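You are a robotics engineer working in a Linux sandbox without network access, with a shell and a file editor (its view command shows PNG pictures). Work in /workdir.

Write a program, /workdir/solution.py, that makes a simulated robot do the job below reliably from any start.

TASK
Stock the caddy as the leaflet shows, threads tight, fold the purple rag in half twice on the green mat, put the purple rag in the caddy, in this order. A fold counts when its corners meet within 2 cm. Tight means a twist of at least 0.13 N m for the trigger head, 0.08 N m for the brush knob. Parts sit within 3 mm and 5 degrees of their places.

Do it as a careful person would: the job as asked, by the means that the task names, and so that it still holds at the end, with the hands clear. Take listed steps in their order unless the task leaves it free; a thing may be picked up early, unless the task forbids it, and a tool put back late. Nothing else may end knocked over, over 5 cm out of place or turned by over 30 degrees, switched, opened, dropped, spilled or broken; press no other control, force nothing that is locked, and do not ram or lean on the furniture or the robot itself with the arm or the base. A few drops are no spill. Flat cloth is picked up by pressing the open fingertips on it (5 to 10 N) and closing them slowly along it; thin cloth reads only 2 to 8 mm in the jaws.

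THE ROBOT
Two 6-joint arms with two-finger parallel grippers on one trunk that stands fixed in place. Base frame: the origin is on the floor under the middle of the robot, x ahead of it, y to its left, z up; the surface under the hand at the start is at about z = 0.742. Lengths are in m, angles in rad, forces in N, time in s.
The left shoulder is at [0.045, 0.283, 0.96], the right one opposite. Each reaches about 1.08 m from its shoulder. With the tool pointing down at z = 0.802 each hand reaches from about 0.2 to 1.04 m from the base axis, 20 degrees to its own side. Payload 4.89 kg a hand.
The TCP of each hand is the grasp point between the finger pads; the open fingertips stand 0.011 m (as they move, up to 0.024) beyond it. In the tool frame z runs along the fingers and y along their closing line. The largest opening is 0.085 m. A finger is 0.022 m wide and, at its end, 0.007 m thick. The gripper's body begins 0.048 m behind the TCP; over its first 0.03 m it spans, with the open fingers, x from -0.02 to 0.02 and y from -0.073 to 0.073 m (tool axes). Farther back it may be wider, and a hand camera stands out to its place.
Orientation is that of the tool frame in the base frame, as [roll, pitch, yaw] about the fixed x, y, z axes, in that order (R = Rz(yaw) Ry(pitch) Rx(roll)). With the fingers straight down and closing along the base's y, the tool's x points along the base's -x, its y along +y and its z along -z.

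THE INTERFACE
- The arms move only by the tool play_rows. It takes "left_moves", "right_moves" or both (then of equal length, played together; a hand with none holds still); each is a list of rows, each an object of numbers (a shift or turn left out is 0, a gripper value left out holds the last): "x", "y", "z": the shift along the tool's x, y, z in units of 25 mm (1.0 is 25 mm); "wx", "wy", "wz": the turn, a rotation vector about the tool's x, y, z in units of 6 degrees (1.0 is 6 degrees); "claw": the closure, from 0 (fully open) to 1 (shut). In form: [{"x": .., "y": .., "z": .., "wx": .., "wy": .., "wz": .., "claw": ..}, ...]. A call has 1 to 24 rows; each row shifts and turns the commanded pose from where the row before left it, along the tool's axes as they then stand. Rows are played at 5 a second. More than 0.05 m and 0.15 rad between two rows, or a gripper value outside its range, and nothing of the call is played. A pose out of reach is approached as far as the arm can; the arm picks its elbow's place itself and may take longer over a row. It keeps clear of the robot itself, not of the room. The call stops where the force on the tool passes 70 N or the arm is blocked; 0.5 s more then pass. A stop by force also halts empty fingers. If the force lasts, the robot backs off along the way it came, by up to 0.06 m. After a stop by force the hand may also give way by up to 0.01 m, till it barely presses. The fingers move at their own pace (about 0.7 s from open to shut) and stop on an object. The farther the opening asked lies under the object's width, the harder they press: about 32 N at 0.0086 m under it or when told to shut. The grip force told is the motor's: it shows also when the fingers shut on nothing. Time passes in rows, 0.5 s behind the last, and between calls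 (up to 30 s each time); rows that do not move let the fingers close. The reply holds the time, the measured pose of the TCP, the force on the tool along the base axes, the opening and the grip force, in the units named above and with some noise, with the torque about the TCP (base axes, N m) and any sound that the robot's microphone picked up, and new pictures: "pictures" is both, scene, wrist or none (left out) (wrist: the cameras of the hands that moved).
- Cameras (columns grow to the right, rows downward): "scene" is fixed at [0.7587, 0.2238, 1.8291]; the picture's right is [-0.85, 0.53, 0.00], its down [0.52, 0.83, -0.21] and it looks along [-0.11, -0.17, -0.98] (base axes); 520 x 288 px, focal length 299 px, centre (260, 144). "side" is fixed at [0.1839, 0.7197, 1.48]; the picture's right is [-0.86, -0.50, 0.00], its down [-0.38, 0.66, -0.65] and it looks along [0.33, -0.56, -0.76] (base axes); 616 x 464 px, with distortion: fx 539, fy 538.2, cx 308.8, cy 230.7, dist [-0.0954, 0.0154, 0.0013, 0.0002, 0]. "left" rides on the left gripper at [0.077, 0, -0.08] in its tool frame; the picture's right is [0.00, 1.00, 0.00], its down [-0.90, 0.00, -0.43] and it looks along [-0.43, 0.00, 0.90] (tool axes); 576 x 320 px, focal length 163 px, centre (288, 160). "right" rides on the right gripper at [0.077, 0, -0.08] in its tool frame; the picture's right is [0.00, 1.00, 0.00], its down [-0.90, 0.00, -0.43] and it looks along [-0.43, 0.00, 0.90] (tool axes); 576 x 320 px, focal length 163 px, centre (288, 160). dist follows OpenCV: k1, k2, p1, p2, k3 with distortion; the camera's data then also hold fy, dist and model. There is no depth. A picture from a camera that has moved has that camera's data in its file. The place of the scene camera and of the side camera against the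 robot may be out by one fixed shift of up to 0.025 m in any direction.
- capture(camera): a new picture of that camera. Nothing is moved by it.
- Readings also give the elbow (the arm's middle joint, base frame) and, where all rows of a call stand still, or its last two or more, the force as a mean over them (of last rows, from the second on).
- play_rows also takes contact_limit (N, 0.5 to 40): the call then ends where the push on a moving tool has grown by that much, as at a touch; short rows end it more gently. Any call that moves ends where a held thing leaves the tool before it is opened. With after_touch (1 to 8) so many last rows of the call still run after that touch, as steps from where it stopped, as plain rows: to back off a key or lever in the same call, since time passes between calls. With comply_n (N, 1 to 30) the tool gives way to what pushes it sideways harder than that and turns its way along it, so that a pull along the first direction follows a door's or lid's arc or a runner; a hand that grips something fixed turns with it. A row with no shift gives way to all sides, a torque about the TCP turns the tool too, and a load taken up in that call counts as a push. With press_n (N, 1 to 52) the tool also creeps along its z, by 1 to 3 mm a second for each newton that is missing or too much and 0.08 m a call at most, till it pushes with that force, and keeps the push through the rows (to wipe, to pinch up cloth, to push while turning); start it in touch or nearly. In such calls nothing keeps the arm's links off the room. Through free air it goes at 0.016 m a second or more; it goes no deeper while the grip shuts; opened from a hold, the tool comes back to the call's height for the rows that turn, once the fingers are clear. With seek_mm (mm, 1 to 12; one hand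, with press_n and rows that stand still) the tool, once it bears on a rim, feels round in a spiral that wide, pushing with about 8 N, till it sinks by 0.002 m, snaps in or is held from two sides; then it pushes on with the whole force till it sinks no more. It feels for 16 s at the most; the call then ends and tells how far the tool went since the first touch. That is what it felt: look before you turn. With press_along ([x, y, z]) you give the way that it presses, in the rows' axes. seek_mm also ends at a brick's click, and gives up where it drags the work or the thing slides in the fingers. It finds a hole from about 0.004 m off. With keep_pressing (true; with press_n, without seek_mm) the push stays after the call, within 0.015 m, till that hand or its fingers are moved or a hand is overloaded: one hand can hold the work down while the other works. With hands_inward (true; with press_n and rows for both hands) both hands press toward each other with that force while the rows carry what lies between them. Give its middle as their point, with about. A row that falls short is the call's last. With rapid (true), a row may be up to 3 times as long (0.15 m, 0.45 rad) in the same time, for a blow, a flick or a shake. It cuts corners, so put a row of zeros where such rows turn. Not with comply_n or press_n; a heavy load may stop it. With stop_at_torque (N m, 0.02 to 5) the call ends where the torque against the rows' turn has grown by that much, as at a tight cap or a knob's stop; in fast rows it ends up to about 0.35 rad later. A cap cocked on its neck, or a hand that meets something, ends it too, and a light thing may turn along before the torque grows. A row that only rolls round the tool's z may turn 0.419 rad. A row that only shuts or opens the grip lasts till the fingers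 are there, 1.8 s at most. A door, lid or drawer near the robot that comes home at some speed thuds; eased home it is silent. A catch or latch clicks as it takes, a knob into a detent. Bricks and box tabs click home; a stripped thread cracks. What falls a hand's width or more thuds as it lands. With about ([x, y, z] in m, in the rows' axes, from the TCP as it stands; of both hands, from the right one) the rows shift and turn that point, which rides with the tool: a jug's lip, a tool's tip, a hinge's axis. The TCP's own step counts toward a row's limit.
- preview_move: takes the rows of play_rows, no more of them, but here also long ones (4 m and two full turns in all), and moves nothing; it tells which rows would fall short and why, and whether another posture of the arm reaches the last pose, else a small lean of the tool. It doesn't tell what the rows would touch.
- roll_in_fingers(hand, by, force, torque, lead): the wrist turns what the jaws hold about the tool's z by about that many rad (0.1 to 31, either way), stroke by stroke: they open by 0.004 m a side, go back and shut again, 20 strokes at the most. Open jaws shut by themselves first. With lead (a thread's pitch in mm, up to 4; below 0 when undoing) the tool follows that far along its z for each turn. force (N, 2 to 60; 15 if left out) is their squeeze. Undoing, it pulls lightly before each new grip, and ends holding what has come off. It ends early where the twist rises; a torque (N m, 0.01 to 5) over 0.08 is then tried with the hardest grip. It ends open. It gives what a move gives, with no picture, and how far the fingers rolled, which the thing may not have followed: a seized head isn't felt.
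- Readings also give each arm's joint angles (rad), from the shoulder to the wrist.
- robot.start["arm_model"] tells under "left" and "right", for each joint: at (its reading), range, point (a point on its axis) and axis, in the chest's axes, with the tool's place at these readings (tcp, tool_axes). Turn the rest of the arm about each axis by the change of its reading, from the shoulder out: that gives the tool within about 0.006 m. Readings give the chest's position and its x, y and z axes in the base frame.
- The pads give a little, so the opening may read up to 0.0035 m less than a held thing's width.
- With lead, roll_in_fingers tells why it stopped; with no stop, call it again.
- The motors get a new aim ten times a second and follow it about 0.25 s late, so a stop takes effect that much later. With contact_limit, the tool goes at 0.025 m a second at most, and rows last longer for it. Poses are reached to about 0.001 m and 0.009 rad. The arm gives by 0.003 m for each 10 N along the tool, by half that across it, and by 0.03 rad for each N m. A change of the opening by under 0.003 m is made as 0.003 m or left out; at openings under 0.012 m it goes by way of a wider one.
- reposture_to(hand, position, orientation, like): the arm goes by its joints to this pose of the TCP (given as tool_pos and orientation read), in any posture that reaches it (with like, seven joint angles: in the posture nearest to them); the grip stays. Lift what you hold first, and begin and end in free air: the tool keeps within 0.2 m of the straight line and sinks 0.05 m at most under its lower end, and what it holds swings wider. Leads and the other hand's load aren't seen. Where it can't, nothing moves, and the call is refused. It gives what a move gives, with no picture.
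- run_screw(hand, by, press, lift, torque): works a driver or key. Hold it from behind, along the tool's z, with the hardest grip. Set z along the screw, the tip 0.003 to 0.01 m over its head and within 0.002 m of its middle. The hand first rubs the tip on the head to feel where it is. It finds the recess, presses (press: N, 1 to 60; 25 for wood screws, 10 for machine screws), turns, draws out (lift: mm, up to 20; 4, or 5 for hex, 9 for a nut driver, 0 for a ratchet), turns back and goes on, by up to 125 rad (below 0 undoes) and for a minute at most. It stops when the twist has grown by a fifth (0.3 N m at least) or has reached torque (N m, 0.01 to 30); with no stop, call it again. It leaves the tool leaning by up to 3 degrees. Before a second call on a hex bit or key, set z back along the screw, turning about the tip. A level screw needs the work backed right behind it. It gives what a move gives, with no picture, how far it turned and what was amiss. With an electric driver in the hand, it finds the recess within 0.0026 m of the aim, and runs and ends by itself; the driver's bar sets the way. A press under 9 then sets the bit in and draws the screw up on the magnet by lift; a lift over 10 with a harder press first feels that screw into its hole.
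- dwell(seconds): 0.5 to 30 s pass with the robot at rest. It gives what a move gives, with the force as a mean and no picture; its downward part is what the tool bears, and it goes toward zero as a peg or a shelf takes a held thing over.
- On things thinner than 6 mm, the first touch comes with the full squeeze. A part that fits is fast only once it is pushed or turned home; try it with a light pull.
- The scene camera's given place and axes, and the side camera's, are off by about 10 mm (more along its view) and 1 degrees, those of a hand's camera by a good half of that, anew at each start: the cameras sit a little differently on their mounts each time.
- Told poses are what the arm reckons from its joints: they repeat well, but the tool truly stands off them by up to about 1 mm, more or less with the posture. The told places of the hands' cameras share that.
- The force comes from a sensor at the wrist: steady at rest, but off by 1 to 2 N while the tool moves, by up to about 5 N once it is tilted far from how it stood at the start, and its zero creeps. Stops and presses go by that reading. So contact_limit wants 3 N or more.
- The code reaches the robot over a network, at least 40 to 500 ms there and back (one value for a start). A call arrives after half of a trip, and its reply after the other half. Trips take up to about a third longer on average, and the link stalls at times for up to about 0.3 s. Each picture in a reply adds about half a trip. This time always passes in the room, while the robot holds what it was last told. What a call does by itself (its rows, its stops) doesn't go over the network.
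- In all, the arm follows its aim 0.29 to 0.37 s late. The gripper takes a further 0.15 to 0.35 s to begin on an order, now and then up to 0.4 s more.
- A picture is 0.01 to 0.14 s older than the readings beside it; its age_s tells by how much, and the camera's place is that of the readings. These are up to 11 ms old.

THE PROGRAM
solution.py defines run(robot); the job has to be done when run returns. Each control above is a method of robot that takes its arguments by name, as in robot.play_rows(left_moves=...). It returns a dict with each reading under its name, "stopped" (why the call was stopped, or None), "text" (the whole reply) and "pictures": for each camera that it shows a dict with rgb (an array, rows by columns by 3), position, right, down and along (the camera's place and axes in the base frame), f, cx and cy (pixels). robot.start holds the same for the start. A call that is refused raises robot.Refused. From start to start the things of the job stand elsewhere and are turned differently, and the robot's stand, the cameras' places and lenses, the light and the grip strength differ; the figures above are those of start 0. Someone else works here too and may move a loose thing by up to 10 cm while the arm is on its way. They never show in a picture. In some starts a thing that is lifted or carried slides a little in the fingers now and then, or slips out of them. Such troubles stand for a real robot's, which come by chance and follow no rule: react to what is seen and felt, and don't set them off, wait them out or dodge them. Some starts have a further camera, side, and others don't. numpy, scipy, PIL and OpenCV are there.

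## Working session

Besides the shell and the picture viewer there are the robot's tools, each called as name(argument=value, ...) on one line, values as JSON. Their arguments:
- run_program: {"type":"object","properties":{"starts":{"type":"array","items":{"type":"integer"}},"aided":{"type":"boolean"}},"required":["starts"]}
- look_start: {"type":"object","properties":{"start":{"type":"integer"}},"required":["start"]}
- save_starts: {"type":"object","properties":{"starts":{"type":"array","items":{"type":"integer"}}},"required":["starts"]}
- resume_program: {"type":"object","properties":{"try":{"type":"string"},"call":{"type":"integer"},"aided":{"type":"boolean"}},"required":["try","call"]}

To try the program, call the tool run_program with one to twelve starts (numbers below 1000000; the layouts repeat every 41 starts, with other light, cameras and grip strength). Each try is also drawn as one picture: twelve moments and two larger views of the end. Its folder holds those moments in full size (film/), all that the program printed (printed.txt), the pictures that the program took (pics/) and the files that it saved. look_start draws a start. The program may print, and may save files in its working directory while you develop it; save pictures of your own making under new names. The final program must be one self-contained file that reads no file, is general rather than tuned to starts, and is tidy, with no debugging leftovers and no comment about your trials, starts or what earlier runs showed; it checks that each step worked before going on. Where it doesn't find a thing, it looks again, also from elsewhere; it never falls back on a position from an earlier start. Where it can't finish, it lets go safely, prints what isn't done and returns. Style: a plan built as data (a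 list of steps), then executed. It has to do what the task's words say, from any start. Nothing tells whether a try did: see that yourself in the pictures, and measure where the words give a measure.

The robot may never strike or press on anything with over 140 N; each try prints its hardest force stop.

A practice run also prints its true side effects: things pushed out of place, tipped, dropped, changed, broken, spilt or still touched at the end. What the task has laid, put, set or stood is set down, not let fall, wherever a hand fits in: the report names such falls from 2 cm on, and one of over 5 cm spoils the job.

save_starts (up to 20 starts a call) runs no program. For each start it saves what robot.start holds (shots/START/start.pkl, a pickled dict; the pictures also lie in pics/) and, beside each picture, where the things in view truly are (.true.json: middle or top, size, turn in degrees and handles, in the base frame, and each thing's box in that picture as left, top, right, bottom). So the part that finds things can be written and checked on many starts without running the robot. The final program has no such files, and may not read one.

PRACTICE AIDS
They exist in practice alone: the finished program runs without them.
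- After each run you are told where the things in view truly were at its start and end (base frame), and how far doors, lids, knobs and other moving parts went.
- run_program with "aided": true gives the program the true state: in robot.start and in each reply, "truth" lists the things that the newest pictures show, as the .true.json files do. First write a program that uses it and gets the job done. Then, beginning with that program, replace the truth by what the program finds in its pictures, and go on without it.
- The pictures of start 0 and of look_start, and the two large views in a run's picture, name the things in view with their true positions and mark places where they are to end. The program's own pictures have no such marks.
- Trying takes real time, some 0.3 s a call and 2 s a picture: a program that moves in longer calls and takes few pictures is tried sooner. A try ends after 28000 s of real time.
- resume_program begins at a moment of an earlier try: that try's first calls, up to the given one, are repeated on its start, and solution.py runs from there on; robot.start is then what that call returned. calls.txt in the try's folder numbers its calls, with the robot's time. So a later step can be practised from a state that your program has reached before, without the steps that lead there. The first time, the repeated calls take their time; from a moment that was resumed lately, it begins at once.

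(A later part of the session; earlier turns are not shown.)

```bash
cd /workdir; cat src/00_head.py src/10_geometry.py src/20_arm.py
```

```text
"""Stock the chair-kit caddy as its leaflet shows, then fold the rag and put it in.

The hand cameras do the seeing: they calibrate themselves on the mat and the caddy,
and every part is found by fitting its shape to the edges in several pictures.
Each grasp is planned against what was seen, and each step is checked afterwards.
"""
import functools
import itertools
import math
from dataclasses import dataclass, field

import cv2
import numpy as np
from scipy import ndimage
from scipy.spatial import ConvexHull, cKDTree
from scipy.spatial.transform import Rotation

SIDES = ("left", "right")
UP = np.array([0.0, 0.0, 1.0])
MM = 0.001
TABLE = 0.742


class Trouble(Exception):
    """A step went wrong in a way that a new attempt may put right."""


# ---------------------------------------------------------------- geometry

def unit(v):
    v = np.asarray(v, float)
    return v / np.maximum(np.linalg.norm(v, axis=-1, keepdims=True), 1e-12)


def norm(v):
    return float(np.linalg.norm(v))


def wrap(angle, period=2 * math.pi):
    return (angle + period / 2) % period - period / 2


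def turn(vector):
    """The rotation matrix of a rotation vector."""
    return cv2.Rodrigues(np.asarray(vector, float))[0]


def turn_vector(matrix):
    return Rotation.from_matrix(matrix).as_rotvec()


def yawed(angle):
    c, s = math.cos(angle), math.sin(angle)
    return np.array([[c, -s, 0.0], [s, c, 0.0], [0.0, 0.0, 1.0]])


def swing(a, b):
    """The least rotation that takes direction a to direction b."""
    axis = np.cross(a, b)
    return turn(unit(axis) * math.atan2(norm(axis), np.dot(a, b)))


def heading(angle):
    return np.array([math.cos(angle), math.sin(angle), 0.0])


def bearing(v):
    return math.atan2(v[1], v[0])


def plan_grid(xs, ys, z):
    return np.stack(np.meshgrid(xs, ys, [z], indexing="ij"), -1)[:, :, 0]


def fingers_down(yaw=0.0):
    """Tool axes with the fingers down and the camera looking toward this bearing."""
    return yawed(yaw) @ np.diag([-1.0, 1.0, -1.0])


class Pose:
    """A place and an orientation; a @ b composes, a(points) maps points."""

    def __init__(self, p=(0, 0, 0), R=None):
        self.p = np.array(p, float)
        self.R = np.eye(3) if R is None else np.array(R, float)

    def __matmul__(self, other):
        return Pose(self(other.p), self.R @ other.R)

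    def __call__(self, points):
        return np.asarray(points, float) @ self.R.T + self.p

    def local(self, points):
        return (np.asarray(points, float) - self.p) @ self.R

    def inverse(self):
        return Pose(-self.R.T @ self.p, self.R.T)

    def shifted(self, by):
        return Pose(self.p + by, self.R)

    def raised(self, by):
        return self.shifted(UP * by)

    def at_height(self, z):
        return self.raised(z - self.p[2])

    def turned(self, R, about):
        """This pose after a rotation (base axes) about a point."""
        return Pose(about + R @ (self.p - about), R @ self.R)

    @property
    def axis(self):
        return self.R[:, 2]

    @property
    def yaw(self):
        return bearing(self.R[:, 0])

    @property
    def tilt(self):
        return math.acos(np.clip(self.R[2, 2], -1, 1))


# ---------------------------------------------------------------- arms

FULL_OPENING = 0.085
ROW_SHIFT, ROW_TURN = 0.025, math.radians(6)
MAX_ROWS = 24
WRIST_RANGE = 2.9
LIMB_RADIUS = 0.075
CRUISE = TABLE + 0.21
MIRROR = np.diag([1.0, -1.0, 1.0])


def finger_reach(opening):
    """How far the fingertips stand beyond the TCP at this opening."""
    return float(np.interp(opening, [0, 0.017, 0.038, 0.059, 0.085], [0.024, 0.0243, 0.0227, 0.0189, 0.0107]))


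class Kinematics:
    """The elbow-up posture of one arm, with lengths taken from the robot's own model."""

    def __init__(self, start, side):
        model = start["arm_model"][side]
        self.flip = np.eye(3) if side == "left" else MIRROR
        point = (np.array(model["point"]) + start["chest position"]) @ self.flip
        tcp = (np.array(model["tcp"]) + start["chest position"]) @ self.flip
        across = np.array(model["axis"][1]) @ self.flip
        along_wrist = np.array(model["axis"][5]) @ self.flip

        def in_plane(v):
            return norm(v - across * (v @ across))

        centre = point[5] + along_wrist * ((point[6] - point[5]) @ along_wrist)
        self.base = point[0]
        self.upper, self.fore = in_plane(point[3] - point[1]), in_plane(point[4] - point[3])
        self.link, self.hand = in_plane(centre - point[4]), norm(tcp - centre)
        self.offset = abs((centre - self.base) @ across)
        self.shoulder = self.base @ self.flip

    def solve(self, pose):
        """(reach to spare, wrist roll, wrist bend, points along the arm) for a TCP pose."""
        z, x = self.flip @ pose.R[:, 2], self.flip @ pose.R[:, 0]
        centre = self.flip @ pose.p - self.hand * z
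        v = centre - self.base
        pan = -bearing(v) - math.asin(min(1.0, self.offset / math.hypot(v[0], v[1])))
        across, out = np.array([math.sin(pan), math.cos(pan), 0.0]), heading(-pan)
        link = unit(np.cross(z, across))
        wrist = v - self.link * link
        r, h = wrist @ out, wrist[2]
        span = math.hypot(r, h)
        cosine = (self.upper ** 2 + span ** 2 - self.fore ** 2) / (2 * self.upper * span)
        rise = math.atan2(h, r) + math.acos(np.clip(cosine, -1, 1))
        elbow = self.base + self.upper * (math.cos(rise) * out + math.sin(rise) * UP)
        roll = math.atan2(np.cross(-link, x) @ -z, -link @ x)
        points = np.array([elbow, self.base + r * out + h * UP, self.base + wrist, centre]) @ self.flip
        spare = min(self.upper + self.fore - span, span - 0.2)
        return spare, roll, math.asin(np.clip(z @ across, -1, 1)), points

    def limbs(self, pose):
        """Points along the arm, from the shoulder to the wrist."""
        joints = np.vstack([self.shoulder, self.solve(pose)[3]])
        return np.vstack([np.linspace(a, b, 2 + int(norm(b - a) / 0.05))[1:] for a, b in zip(joints, joints[1:])])

    def reaches(self, pose, spare=0.006):
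        left, roll, bend, _ = self.solve(pose)
        return left > spare and abs(roll) < WRIST_RANGE and abs(bend) < 1.2

    def pulled_in(self, pose, spare=0.008):
        """The pose, drawn toward the shoulder as far as it must be to lie within reach."""
        outward = unit((pose.p - self.shoulder) * [1, 1, 0])
        for _ in range(3 if norm((pose.p - self.shoulder)[:2]) > 0.45 else 0):
            pose = pose.shifted(-outward * max(0.0, spare - self.solve(pose)[0]))
        return pose

    def upright(self, point, roll):
        """The pose with the fingers down at this point, or as near as can be, and the wrist rolled this far."""
        pose = self.pulled_in(Pose(point, fingers_down()), 0.012)
        rolls = {yaw: self.solve(Pose(pose.p, fingers_down(yaw)))[1] for yaw in np.radians(np.arange(-180, 180, 5))}
        return Pose(pose.p, fingers_down(min(rolls, key=lambda yaw: abs(rolls[yaw] - roll))))


@dataclass
class Load:
    """What a hand holds, and the least opening that shows it is still there.

    A rigid part also has its kind, its pose in the tool frame, and the pose from which it was taken.
    """
    name: str
    least: float
    kind: "Kind" = None
    pose: Pose = None
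    origin: Pose = None

    @property
    def points(self):
        return self.pose(self.kind.shape.vertices) if self.kind else np.zeros((0, 3))


class Arm:
    """One arm: its latest readings, and rows that take its tool from pose to pose."""

    def __init__(self, body, side):
        self.body, self.side = body, side
        self.kin = Kinematics(body.robot.start, side)
        self.mount, self.cast = Pose(), (MAT_TINT, 4.5)
        self.load = None

    def reading(self, name):
        return self.body.readings[f"{self.side}_{name}"]

    @property
    def pose(self):
        return Pose(self.reading("tool_pos"), Rotation.from_euler("xyz", self.reading("orientation")).as_matrix())

    @property
    def opening(self):
        return self.reading("width")

    @property
    def force(self):
        return np.array(self.reading("contact_force"))

    @property
    def moment(self):
        return np.array(self.reading("moment"))

    @property
    def held(self):
        """The pose of the part in the hand."""
        return self.pose @ self.load.pose

    def holding(self, pose):
        """The pose of the tool that puts the part in the hand at this pose."""
        return pose @ self.load.pose.inverse()

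    @property
    def roll(self):
        return self.kin.solve(self.pose)[1]

    def look(self):
        return View(self.body.call("capture", camera=self.side)["pictures"][self.side], self)

    def between(self, a, b):
        """Poses from a to b as a function of 0..1, rolling the way the wrist's range allows."""
        lean = swing(a.axis, b.axis)
        lean_vector, twist = turn_vector(lean), turn_vector((lean @ a.R).T @ b.R)[2]

        def path(t, roll):
            return Pose(a.p + t * (b.p - a.p), turn(lean_vector * t) @ a.R @ yawed(roll * t))

        rolls = np.unwrap([self.kin.solve(path(t, twist))[1] for t in np.linspace(0, 1, 5)])
        if abs(rolls[-1]) > math.pi:
            twist -= math.copysign(2 * math.pi, twist)
        return (lambda t: path(t, twist)), math.hypot(norm(lean_vector), twist)

    def rows(self, poses, start=None):
        """The rows that step through these poses."""
        rows, last = [], start or self.pose
        for pose in poses:
            step = last.inverse() @ pose
            values = [*(step.p / ROW_SHIFT), *(turn_vector(step.R) / ROW_TURN)]
            rows.append(dict(zip(("x", "y", "z", "wx", "wy", "wz"), map(float, values))))
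            last = pose
        return rows

    def play(self, rows, **options):
        return self.body.play({self: rows}, **options)

    def move(self, *poses, **options):
        """Go through these poses; tells whether the arm got there without a stop."""
        return self.body.move({self: poses}, **options)

    def aloft(self, pose):
        """The pose, raised till the hand and its load pass over everything on the table."""
        points = gripper_shape(self.opening).vertices
        if self.load:
            points = np.vstack([points, self.load.points])
        return pose.raised(max(0.0, CRUISE - pose(points)[:, 2].min()))

    def route(self, goal):
        """Poses that lead up, across and down to the goal."""
        start, stride = self.pose, 0.038
        path, angle = self.between(start, goal)
        count = math.ceil(max(norm(goal.p - start.p) / stride, angle / 0.13, 1))
        level = [self.aloft(path(t)) for t in np.linspace(0, 1, count + 1)]
        up, down = ([end.at_height(z) for z in np.arange(end.p[2], top.p[2], stride)[1:]]
                    for end, top in ((start, level[0]), (goal, level[-1])))
        return [self.kin.pulled_in(pose) for pose in up + level + down[::-1]] + [goal]

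    def travel(self, goal):
        self.body.travel({self: goal})

    def shift(self, by, **options):
        return self.move(self.pose.shifted(by), **options)

    def rest(self, rows=2, **options):
        return self.play([{"x": 0.0}] * rows, **options)

    def set_opening(self, opening):
        self.play([{"claw": float(np.clip(1 - opening / FULL_OPENING, 0, 1))}])


class Body:
    """Both arms, and the calls that move them."""

    def __init__(self, robot):
        self.robot, self.readings = robot, dict(robot.start)
        self.left, self.right = self.arms = [Arm(self, side) for side in SIDES]

    def other(self, arm):
        return self.right if arm is self.left else self.left

    def call(self, name, **arguments):
        try:
            reply = getattr(self.robot, name)(**arguments)
        except self.robot.Refused as refusal:
            raise Trouble(f"the robot refused a move ({refusal})") from None
        self.readings.update(reply)
        return reply

    def play(self, rows, **options):
        """Play the rows of one arm or of both; tells whether they all ran."""
        for first in range(0, max(map(len, rows.values())), MAX_ROWS):
            moves = {f"{arm.side}_moves": part[first:first + MAX_ROWS] for arm, part in rows.items()}
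            stopped = self.call("play_rows", **moves, **options)["stopped"]
            for arm in rows:
                if arm.load and (arm.opening < arm.load.least or f"({arm.side} hand): the held thing left" in (stopped or "")):
                    load, arm.load = arm.load, None
                    raise Trouble(f"the {load.name} slipped from the {arm.side} hand")
            if stopped:
                return False
        return True

    def move(self, routes, step=0.045, spin=0.14, **options):
        """Take each arm through its poses, leg by leg together, by at most step and spin a row."""
        poses = {arm: [arm.pose] for arm in routes}
        for leg in range(max(map(len, routes.values()))):
            paths, count = {}, 1
            for arm, route in routes.items():
                a, b = poses[arm][-1], route[min(leg, len(route) - 1)]
                paths[arm], angle = arm.between(a, b)
                count = max(count, math.ceil(norm(b.p - a.p) / step), math.ceil(angle / spin))
            for arm, path in paths.items():
                poses[arm] += [path((i + 1) / count) for i in range(count)]
        return self.play({arm: arm.rows(way[1:]) for arm, way in poses.items()}, **options)

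    def travel(self, goals):
        if not self.move({arm: arm.route(goal) for arm, goal in goals.items()}):
            raise Trouble(f"an arm was stopped on its way ({self.readings['stopped']})")

    def park(self, *arms):
        """Take these arms out of the way, unless they are already."""
        goals = {arm: Pose([0.36, 0.56, 1.05] @ arm.kin.flip, fingers_down()) for arm in arms}
        if any(norm(arm.pose.p - goal.p) > 0.01 for arm, goal in goals.items()):
            self.travel(goals)

    def nearest(self, point):
        return min(self.arms, key=lambda arm: norm(point - arm.kin.shoulder))
```

```bash
cd /workdir; cat src/30_shapes.py src/35_models.py src/40_vision.py
```

```text
# ---------------------------------------------------------------- shapes

def ring(radius, z, count=32, centre=(0, 0)):
    angles = np.arange(count) * 2 * math.pi / count
    return np.c_[centre[0] + radius * np.cos(angles), centre[1] + radius * np.sin(angles), np.full(count, z)]


def oblong(width, length, z, centre=(0, 0)):
    return np.c_[np.array([(1, 1), (-1, 1), (-1, -1), (1, -1)]) * [width / 2, length / 2] + centre, np.full(4, z)]


def rounded_square(side, radius, z):
    arcs = ring(radius, z, 12)
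    return np.vstack([np.roll(arcs, -3 * i, 0)[:4] + corner for i, corner in enumerate(oblong(side - 2 * radius, side - 2 * radius, 0))])


class Solid:
    """A convex piece of a thing, given in mm, with sample points on its edges and its faces.

    A mouth is the outline of an opening in its top face. Colours name what its surface may look like.
    """

    def __init__(self, *outlines, colours=(), mouth=None, creases=True, spacing=3.0):
        self.vertices = np.vstack(outlines) * MM
        self.colours = colours
        hull = ConvexHull(self.vertices)
        self.planes = np.unique(hull.equations.round(7), axis=0)
        edges = []
        for i, (corners, neighbours) in enumerate(zip(hull.simplices, hull.neighbors)):
            for k, j in enumerate(neighbours):
                a, b = hull.equations[i, :3], hull.equations[j, :3]
                if i < j and a @ b < 0.9999:
                    edges.append((*self.vertices[np.delete(corners, k)], a, b, creases and a @ b < 0.6))
        if mouth is not None:
            edges += [(a * MM, b * MM, UP, UP, True) for a, b in zip(mouth, np.roll(mouth, 1, 0))]
        samples = []
        for start, end, a, b, sharp in edges:
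            count = max(1, round(norm(end - start) / (spacing * MM)))
            samples += [(start + (end - start) * (i + 0.5) / count, unit(end - start), a, b, sharp) for i in range(count)]
        self.samples = [np.array(column) for column in zip(*samples)]
        triangles = self.vertices[hull.simplices]
        areas = np.linalg.norm(np.cross(triangles[:, 1] - triangles[:, 0], triangles[:, 2] - triangles[:, 0]), axis=1) / 2
        random = np.random.default_rng(0)
        picks = random.choice(len(areas), int(np.clip(areas.sum() / (2 * spacing * MM) ** 2, 24, 400)), p=areas / areas.sum())
        self.skin = np.einsum("nk,nkd->nd", random.dirichlet([1, 1, 1], len(picks)), triangles[picks])
        self.skin_normals = hull.equations[picks, :3]

    def depth(self, points):
        """Roughly how far points lie outside (negative: inside)."""
        return (points @ self.planes[:, :3].T + self.planes[:, 3]).max(-1)

    def gap(self, points, most=0.025):
        """The depth of the nearest point, if it comes within most."""
        near = ((points > self.vertices.min(0) - most) & (points < self.vertices.max(0) + most)).all(1)
        return self.depth(points[near]).min(initial=most)

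    def hides(self, eye, points, slack=0.4 * MM):
        """Whether the piece stands between the eye and these points."""
        at_eye = self.planes[:, :3] @ eye + self.planes[:, 3] + slack
        rate = (points - eye) @ self.planes[:, :3].T
        t = -at_eye / np.where(abs(rate) < 1e-12, 1e-12, rate)
        enter = np.where(rate <= -1e-12, t, 0).max(1)
        leave = np.where(rate > -1e-12, t, 1).min(1)
        return enter < np.minimum(leave, 1)


def rod(diameter, bottom, top, centre=(0, 0), bore=0, **options):
    mouth = ring(bore / 2, top, centre=centre) if bore else None
    return Solid(ring(diameter / 2, bottom, centre=centre), ring(diameter / 2, top, centre=centre), mouth=mouth, **options)


def block(width, length, bottom, top, centre=(0, 0), wall=0, **options):
    mouth = oblong(width - 2 * wall, length - 2 * wall, top, centre) if wall else None
    return Solid(oblong(width, length, bottom, centre), oblong(width, length, top, centre), mouth=mouth, **options)


def slab(profile, thickness, **options):
    """An outline in x and z, drawn out along y."""
    x, z = np.array(profile, float).T
    return Solid(*[np.c_[x, np.full(len(x), y), z] for y in (-thickness / 2, thickness / 2)], **options)


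class Shape:
    """A thing made of solids, with its origin under its axis."""

    def __init__(self, *solids):
        self.solids = solids
        self.points, self.along, self.face_a, self.face_b, self.sharp = [
            np.concatenate(column) for column in zip(*[solid.samples for solid in solids])]
        self.vertices = np.vstack([solid.vertices for solid in solids])
        self.skin = np.vstack([solid.skin for solid in solids])
        self.skin_normals = np.vstack([solid.skin_normals for solid in solids])
        self.skin_owner = np.concatenate([np.full(len(solid.skin), i) for i, solid in enumerate(solids)])
        self.surface = np.vstack([self.skin, self.points[::max(1, len(self.points) // 700)]])
        self.height = self.vertices[:, 2].max()
        self.middle = (self.vertices.min(0) + self.vertices.max(0)) / 2
        self.radius = np.linalg.norm(self.vertices - self.middle, axis=1).max()

    def hides(self, eye, points):
        return np.any([solid.hides(eye, points) for solid in self.solids], axis=0)

    def depth(self, points):
        return np.min([solid.depth(points) for solid in self.solids], axis=0)

    def edges_from(self, eye):
        """The edge samples that show from this place, and which of them lie on an outline."""
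        sight = eye - self.points
        a, b = (sight * self.face_a).sum(1) > 0, (sight * self.face_b).sum(1) > 0
        shown = np.flatnonzero((a != b) | (a & b & self.sharp))
        shown = shown[~self.hides(eye, self.points[shown])]
        return shown, (a != b)[shown]


# ---------------------------------------------------------------- the things of the job (sizes in mm)

MAT = Shape(block(400, 900, -2, 0, colours=("mat",), spacing=12))
BLUE = {"colours": ("blue",), "spacing": 4}
CADDY = Shape(
    block(194.3, 200.3, 0, 5, (0, -42), **BLUE), block(200.5, 85, 0, 5, (0, 103), **BLUE),
    *(block(3.6, 207.5, 0, 28, (x, -42), **BLUE) for x in (-98.95, 98.95)),
    *(block(201.5, 3.6, 0, 28, (0, y), **BLUE) for y in (-143.95, 59.95)),
    block(57.7, 57.7, 5, 42.5, (-66, 101.2), wall=3.6, **BLUE), block(44, 78, 5, 18, (4.8, 101.2), wall=3.4, **BLUE),
    rod(30.2, 5, 48, (70, 101.2), bore=22.1, **BLUE))


GREEN, ORANGE, WOOD = ({"colours": (name,)} for name in ("green", "orange", "wood"))
GREY = {"colours": ("white", "grey")}
BOTTLE = Shape(
    Solid(rounded_square(48.4, 9, 0), rounded_square(48.4, 9, 91), ring(14, 114, 16), creases=False, **GREEN),
    rod(25.6, 114, 128, bore=18.8, **GREEN))
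TUBE = Shape(rod(6.4, 0, 120, **GREY), rod(24.8, 120, 128, **GREY))
BRUSH = Shape(block(34.5, 68.5, 0, 17, colours=("dark", "wood")), block(35.2, 69, 17, 33.2, creases=False, **WOOD),
              rod(5, 33.2, 46, **GREY))
KNOB = Shape(rod(27.7, 0, 25.2, colours=("red",)))
HANDLE = Shape(rod(20.8, 0, 76, **ORANGE), rod(40.3, 76, 80, **ORANGE), rod(23.6, 80, 150.5, **ORANGE))
ROLL = Shape(rod(39.1, 0.3, 75.9, **GREY), rod(26.8, -0.3, 76.5, colours=("amber", "wood")))
COVER = Shape(rod(46.1, 0, 76.3, colours=("amber", "orange")))
RACK = Shape(block(280, 48, 0, 8, spacing=6, **WOOD), rod(21, 8, 63, (-100, 0), **WOOD), rod(21, 8, 16, **WOOD),
             rod(32, 8, 40, (110, 0), bore=22, **WOOD))
TUBE_HOLDER = Pose([-0.1, 0, 0.008])
TRIGGER = Shape(
    rod(33.8, 0, 25, **GREY), rod(20.1, 25, 47.5, **GREY),
    slab([(15.3, 47), (-12, 46), (-45.3, 51), (-45.3, 62.8), (-20, 65.5), (15.3, 63)], 16.8, creases=False, **GREY),
    slab([(-45.3, 51), (-55, 51), (-55, 61.3), (-45.3, 61.3)], 11.2, creases=False, **GREEN),
    slab([(-34.5, 47), (-26, 47), (-37.8, 13.3), (-41.4, 14.3)], 10.2, creases=False, **GREEN))


# ---------------------------------------------------------------- pictures

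CAMERA = Pose([0.077, 0, -0.0806], np.array([[0, 1, 0], [-0.9028, 0, -0.43], [-0.43, 0, 0.9028]]).T)
MAT_TINT = np.array([-0.29, -0.11])
TABLE_LIGHT = 0.55
# Tints are log(red / green) and log(blue / green), less those of the mat in the same picture.
TINTS = {
    "mat": [(0, 0), (-0.05, -0.02), (0.05, 0.02)],
    "grey": [(0.26, 0.13), (0.26, 0.08), (0.22, 0.16), (0.2, 0.09)],
    "beige": [(0.33, -0.02), (0.32, 0.03)],
    "blue": [(-0.1, 0.4), (-0.3, 0.45), (-0.55, 0.5), (-0.05, 0.3)],
    "purple": [(0.44, 0.41), (0.35, 0.26), (0.55, 0.6)],
    "wood": [(0.44, -0.2), (0.52, -0.28), (0.5, -0.45), (0.4, -0.12)],
    "amber": [(0.71, -0.34), (0.68, -0.22), (0.62, -0.3)],
    "orange": [(0.92, -0.73), (0.85, -0.5), (1.1, -0.7), (0.9, -1.1)],
    "red": [(1.14, 0.0), (0.85, 0.08), (1.5, 0.0), (1.15, -0.2)],
    "green": [(-0.5, -0.18), (-0.25, -0.12), (-0.9, -0.25)],
}
COLOURS = [*TINTS, "white", "dark", "unseen"]
UNSEEN = COLOURS.index("unseen")


def colour_table(*names):
    return np.isin(COLOURS, names)


def tint_table():
    steps = (np.arange(256) - 128) / 64
    grid = np.stack(np.meshgrid(steps, steps, indexing="ij"), -1)
    gaps = [np.min([np.linalg.norm(grid - tint, axis=-1) for tint in tints], axis=0) for tints in TINTS.values()]
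    return np.argmin(gaps, axis=0).astype(np.uint8)


TINT_TABLE = tint_table()


def sample(image, uv):
    """The image's values at these pixel places."""
    flat = np.asarray(uv, np.float32).reshape(-1, 2)
    rows = np.resize(flat, (-(-len(flat) // 1024), 1024, 2))
    values = cv2.remap(image, rows, None, cv2.INTER_LINEAR, borderMode=cv2.BORDER_REPLICATE)
    return values.reshape(-1, *image.shape[2:])[:len(flat)].reshape(*uv.shape[:-1], *image.shape[2:])


def gripper_shape(opening):
    return gripper_at(round(opening / MM))


@functools.cache
def gripper_at(millimetres):
    """The gripper and the wrist in the tool frame: fingers, their links, palm, body, the box behind it, camera, wrist."""
    half, tip = millimetres / 2, finger_reach(millimetres * MM) / MM
    solids = []
    for sign in (-1, 1):
        def cut(width, inner, outer, z):
            return oblong(width, outer - inner, z, (0, sign * (inner + outer) / 2))
        solids += [Solid(cut(22, half, half + 7, tip), cut(22, half, half + 9, tip - 20), cut(24, half, half + 14, tip - 38)),
                   Solid(cut(28, half + 1, half + 17, tip - 38), cut(38, half + 2, half + 30, tip - 56),
                         cut(40, 2, min(73, half + 48), -66), cut(40, 0, min(66, half + 50), -92))]
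    return Shape(*solids, block(42, 76, -85, -48), block(42, 88, -105, -83), rod(78, -200, -96), block(32, 38, -124, -80, (-45, 0)),
                 block(50, 30, -120, -88, (56, 0)), block(38, 32, -108, -72, (84, 0)), rod(84, -300, -200))


class View:
    """A picture with its camera, and the colour name of each pixel."""

    def __init__(self, picture, arm=None):
        self.arm, self.focal = arm, picture["f"]
        self.centre = np.array([picture["cx"], picture["cy"]]) - 0.5
        axes = np.array([picture[name] for name in ("right", "down", "along")]).T
        self.told = Pose(picture["position"], Rotation.from_matrix(axes).as_matrix())
        rgb = np.asarray(picture["rgb"], np.float32)
        self.size = np.array(rgb.shape[1::-1])
        self.name_colours(rgb)
        self.image = cv2.GaussianBlur(rgb, (0, 0), 0.6) / self.brightness
        self.labels[:3] = self.labels[-3:] = self.labels[:, :3] = self.labels[:, -3:] = UNSEEN
        if arm:
            self.tool = arm.pose
            self.labels[self.robot_outline()] = UNSEEN

    def robot_outline(self):
        """The pixels that show the hand's own fingers or the other arm."""
        arm, other = self.arm, self.arm.body.other(self.arm)
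        hidden = self.silhouette(gripper_shape(arm.opening), arm.pose, 6, 5) | self.silhouette(gripper_shape(other.opening), other.pose, 4)
        limbs = other.kin.limbs(other.pose) - self.pose.p
        rays = self.rays(np.stack(np.meshgrid(*[np.arange(2, side, 4) for side in self.size]), -1))
        covered = (rays @ limbs.T > np.sqrt(np.maximum((limbs ** 2).sum(1) - LIMB_RADIUS ** 2, 0))).any(-1)
        return hidden | (cv2.resize(covered.astype(np.uint8), self.size.tolist(), interpolation=cv2.INTER_NEAREST) > 0)

    def without_load(self):
        """This view, with what the hand holds blanked out."""
        load = self.arm.load
        if load and load.kind:
            self.labels[self.silhouette(load.kind.shape, self.tool @ load.pose, 5)] = UNSEEN
        return self

    def name_colours(self, rgb):
        logs = np.log(cv2.GaussianBlur(rgb, (0, 0), 0.8) + 4)
        tint, light = logs[..., ::2] - logs[..., 1:2], logs.mean(-1)
        cast, level = self.arm.cast if self.arm else (MAT_TINT, 4.5)
        for radius in (0.13, 0.08, 0.05):
            near = (np.linalg.norm(tint - cast, axis=-1) < radius) & (light > 3.7)
            if near.mean() > 0.02:
                cast, level = np.median(tint[near], axis=0), np.median(light[near])
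        if self.arm:
            self.arm.cast = cast, level
        self.tint, self.light, self.brightness = tint - cast, light - level, math.exp(level)
        index = np.clip(self.tint * 64 + 128.5, 0, 255).astype(int)
        self.labels = TINT_TABLE[index[..., 0], index[..., 1]]
        self.labels[self.mask("grey", "beige", "purple") & (self.light < -0.25) & (self.tint[..., 1] < 0.3)] = COLOURS.index("dark")
        grey = (self.mask("grey") & (self.light > 0.3)).astype(np.float32)
        around = (cv2.blur(grey * self.light, (61, 61)) + 0.1 * TABLE_LIGHT) / (cv2.blur(grey, (61, 61)) + 0.1)
        self.labels[(grey > 0) & (self.light > around + 0.13)] = COLOURS.index("white")

    @property
    def pose(self):
        return self.told @ self.arm.mount if self.arm else self.told

    def project(self, points):
        local = self.pose.local(points)
        return self.centre + self.focal * local[..., :2] / np.maximum(local[..., 2:], 1e-4)

    def rays(self, uv):
        flat = (np.asarray(uv, float) - self.centre) / self.focal
        return unit(np.concatenate([flat, np.ones_like(flat[..., :1])], -1) @ self.pose.R.T)

    def on_plane(self, uv, z):
        rays, eye = self.rays(uv), self.pose.p
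        return eye + rays * ((z - eye[2]) / np.minimum(rays[..., 2], -1e-3))[..., None]

    def mask(self, *colours):
        return colour_table(*colours)[self.labels]

    def silhouette(self, shape, pose, grow=0, solids=None):
        mask = np.zeros(self.size[::-1], np.uint8)
        for solid in shape.solids[:solids]:
            points = pose(solid.vertices)
            ahead = self.pose.local(points)[:, 2] > 0.01
            if ahead.sum() > 2:
                outline = np.clip(self.project(points[ahead]), -2000, 2000)
                cv2.fillConvexPoly(mask, cv2.convexHull((outline * 16).astype(np.int32)), 1, shift=4)
        return cv2.dilate(mask, np.ones((2 * grow + 1,) * 2, np.uint8)) > 0

    def labels_under(self, uv):
        pixel = np.clip(uv + 0.5, 0, self.size - 1).astype(int)
        return self.labels[pixel[..., 1], pixel[..., 0]]

    def sees(self, uv):
        """Whether these pixels lie in the picture and clear of the robot."""
        return self.labels_under(uv) != UNSEEN

    def labels_at(self, points):
        return self.labels_under(self.project(points))


# ---------------------------------------------------------------- fitting shapes to pictures

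ON_MAT = (0.05, 0.05, 1e-5, 1e-5, 1e-5, 1.0)
STANDING = (0.05, 0.05, 0.0005, 0.001, 0.001, 1.0)
ANY_WAY = (0.05, 0.05, 0.05, 0.5, 0.5, 0.5)
MOUNT_PLAY = np.array([0.006, 0.006, 0.006, 0.01, 0.01, 0.01])
EDGE_STRENGTH = 0.035


class Sighting:
    """A shape at a pose, and how far a fit may shift and turn it along the given axes."""

    def __init__(self, shape, pose, play=ON_MAT, axes=None):
        self.shape, self.pose, self.guess = shape, pose, pose
        self.play, self.axes = np.array(play), np.eye(3) if axes is None else axes
        self.score, self.seen, self.merit, self.views = 0.0, 0, 0.0, []

    @property
    def middle(self):
        return self.pose(self.shape.middle)

    def drift(self):
        """The shift and turn since the first guess, along the axes of its play."""
        shift = self.middle - self.guess(self.shape.middle)
        return np.r_[shift @ self.axes, turn_vector(self.pose.R @ self.guess.R.T) @ self.axes]

    def nudge(self, step):
        self.pose = self.pose.turned(turn(self.axes @ step[3:]), self.middle).shifted(self.axes @ step[:3])


def edge_samples(view, sighting, others=(), outline_only=False):
    """Points on the shape's visible edges, their pixels, and the outward directions across them."""
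    shape, pose, eye = sighting.shape, sighting.pose, view.pose.p
    index, outline = shape.edges_from(pose.local(eye))
    index = index[outline] if outline_only else index
    points = pose(shape.points[index])
    uv = view.project(points)
    keep = view.sees(uv)
    for other in others:
        if other is not sighting and keep.any():
            keep[keep] = ~other.shape.hides(other.pose.local(eye), other.pose.local(points[keep]))
    index, points, uv = index[keep], points[keep], uv[keep]
    along = unit(view.project(points + MM * shape.along[index] @ pose.R.T) - uv)
    across = np.c_[-along[:, 1], along[:, 0]]
    outward = view.project(points + MM * (shape.face_a[index] + shape.face_b[index]) @ pose.R.T) - uv
    return points, uv, across * np.where((outward * across).sum(1) < 0, -1, 1)[:, None]


def find_edges(view, uv, across, reach, colours=None):
    """For each pixel, the offset across to the likeliest edge within reach, and its weight.

    With colours, the edge is where those colours end; else it is any step in the picture.
    """
    offsets = np.arange(-reach - 1.5, reach + 1.6, 0.5)
    spots = uv[:, None] + offsets[:, None] * across[:, None]
    along = np.c_[across[:, 1], -across[:, 0]][:, None]
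    image = cv2.GaussianBlur(view.mask(*colours).astype(np.float32), (0, 0), 1.0) if colours else view.image
    profile = sum(sample(image, spots + side * along) for side in (-1, 0, 1)) / 3
    slope = profile[:, :-2] - profile[:, 2:]
    strength = np.maximum(slope, 0) * 0.3 if colours else np.linalg.norm(slope, axis=-1)
    before, here, after = strength[:, :-2], strength[:, 1:-1], strength[:, 2:]
    offsets = offsets[2:-2]
    firm = here / (here + EDGE_STRENGTH * 2)
    merit = np.where((here >= before) & (here > after), firm * np.exp(-0.7 * (offsets / reach) ** 2), 0)
    rows, best = np.arange(len(uv)), merit.argmax(1)
    a, b, c = before[rows, best], here[rows, best], after[rows, best]
    offset = offsets[best] + 0.25 * np.clip((c - a) / np.maximum(2 * b - a - c, 1e-9), -1, 1)
    return offset, np.where(merit[rows, best] > 0, b ** 2 / (b ** 2 + EDGE_STRENGTH ** 2), 0)


def fit(views, sightings, reaches=(3, 2, 1.5, 1.5), by_colour=False, arms=(), others=()):
    """Move the sightings, and the camera mounts of these arms, till the shapes' edges meet those in the views."""
    first = {item: 6 * i for i, item in enumerate([*sightings, *arms])}
    for reach in reaches:
        blocks, offsets, weights = [], [], []
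        for sighting in sightings:
            colours = {name for solid in sighting.shape.solids for name in solid.colours} if by_colour else None
            hits = []
            for view in views:
                points, uv, across = edge_samples(view, sighting, [*sightings, *others], by_colour)
                if not len(points):
                    continue
                offset, weight = find_edges(view, uv, across, reach, colours)
                local = view.pose.local(points)
                slope = np.c_[across, -(across * local[:, :2]).sum(1) / local[:, 2]] * view.focal / local[:, 2:]
                world = slope @ view.pose.R.T
                rows = np.zeros((len(points), 6 * len(first)))
                rows[:, first[sighting]:][:, :6] = np.c_[world @ sighting.axes, np.cross(points - sighting.middle, world) @ sighting.axes]
                if view.arm in arms:
                    rows[:, first[view.arm]:][:, :6] = -np.c_[slope, np.cross(local, slope)]
                blocks.append(rows), offsets.append(offset), weights.append(weight)
                hits.append(weight * np.exp(-(offset / 0.9) ** 2))
            sighting.seen = sum(map(len, hits))
            sighting.score = float(np.concatenate(hits).mean()) if hits else 0.0
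        if not blocks:
            return
        jacobian, offset, weight = np.vstack(blocks), np.concatenate(offsets), np.concatenate(weights)
        firmness = 1.0 / np.concatenate([s.play for s in sightings] + [MOUNT_PLAY] * len(arms)) ** 2
        drift = np.concatenate([s.drift() for s in sightings] + [np.r_[a.mount.p, turn_vector(a.mount.R)] for a in arms])
        step = np.zeros(len(drift))
        for scale in (reach, reach / 2, reach / 3):
            trust = weight / (1 + ((offset - jacobian @ step) / scale) ** 2) / reach ** 2
            step = np.linalg.solve(jacobian.T @ (jacobian * trust[:, None]) + np.diag(firmness),
                                   jacobian.T @ (trust * offset) - firmness * drift)
        for sighting in sightings:
            sighting.nudge(step[first[sighting]:][:6])
        for arm in arms:
            part = step[first[arm]:][:6]
            arm.mount = arm.mount @ Pose(part[:3], turn(part[3:]))
```

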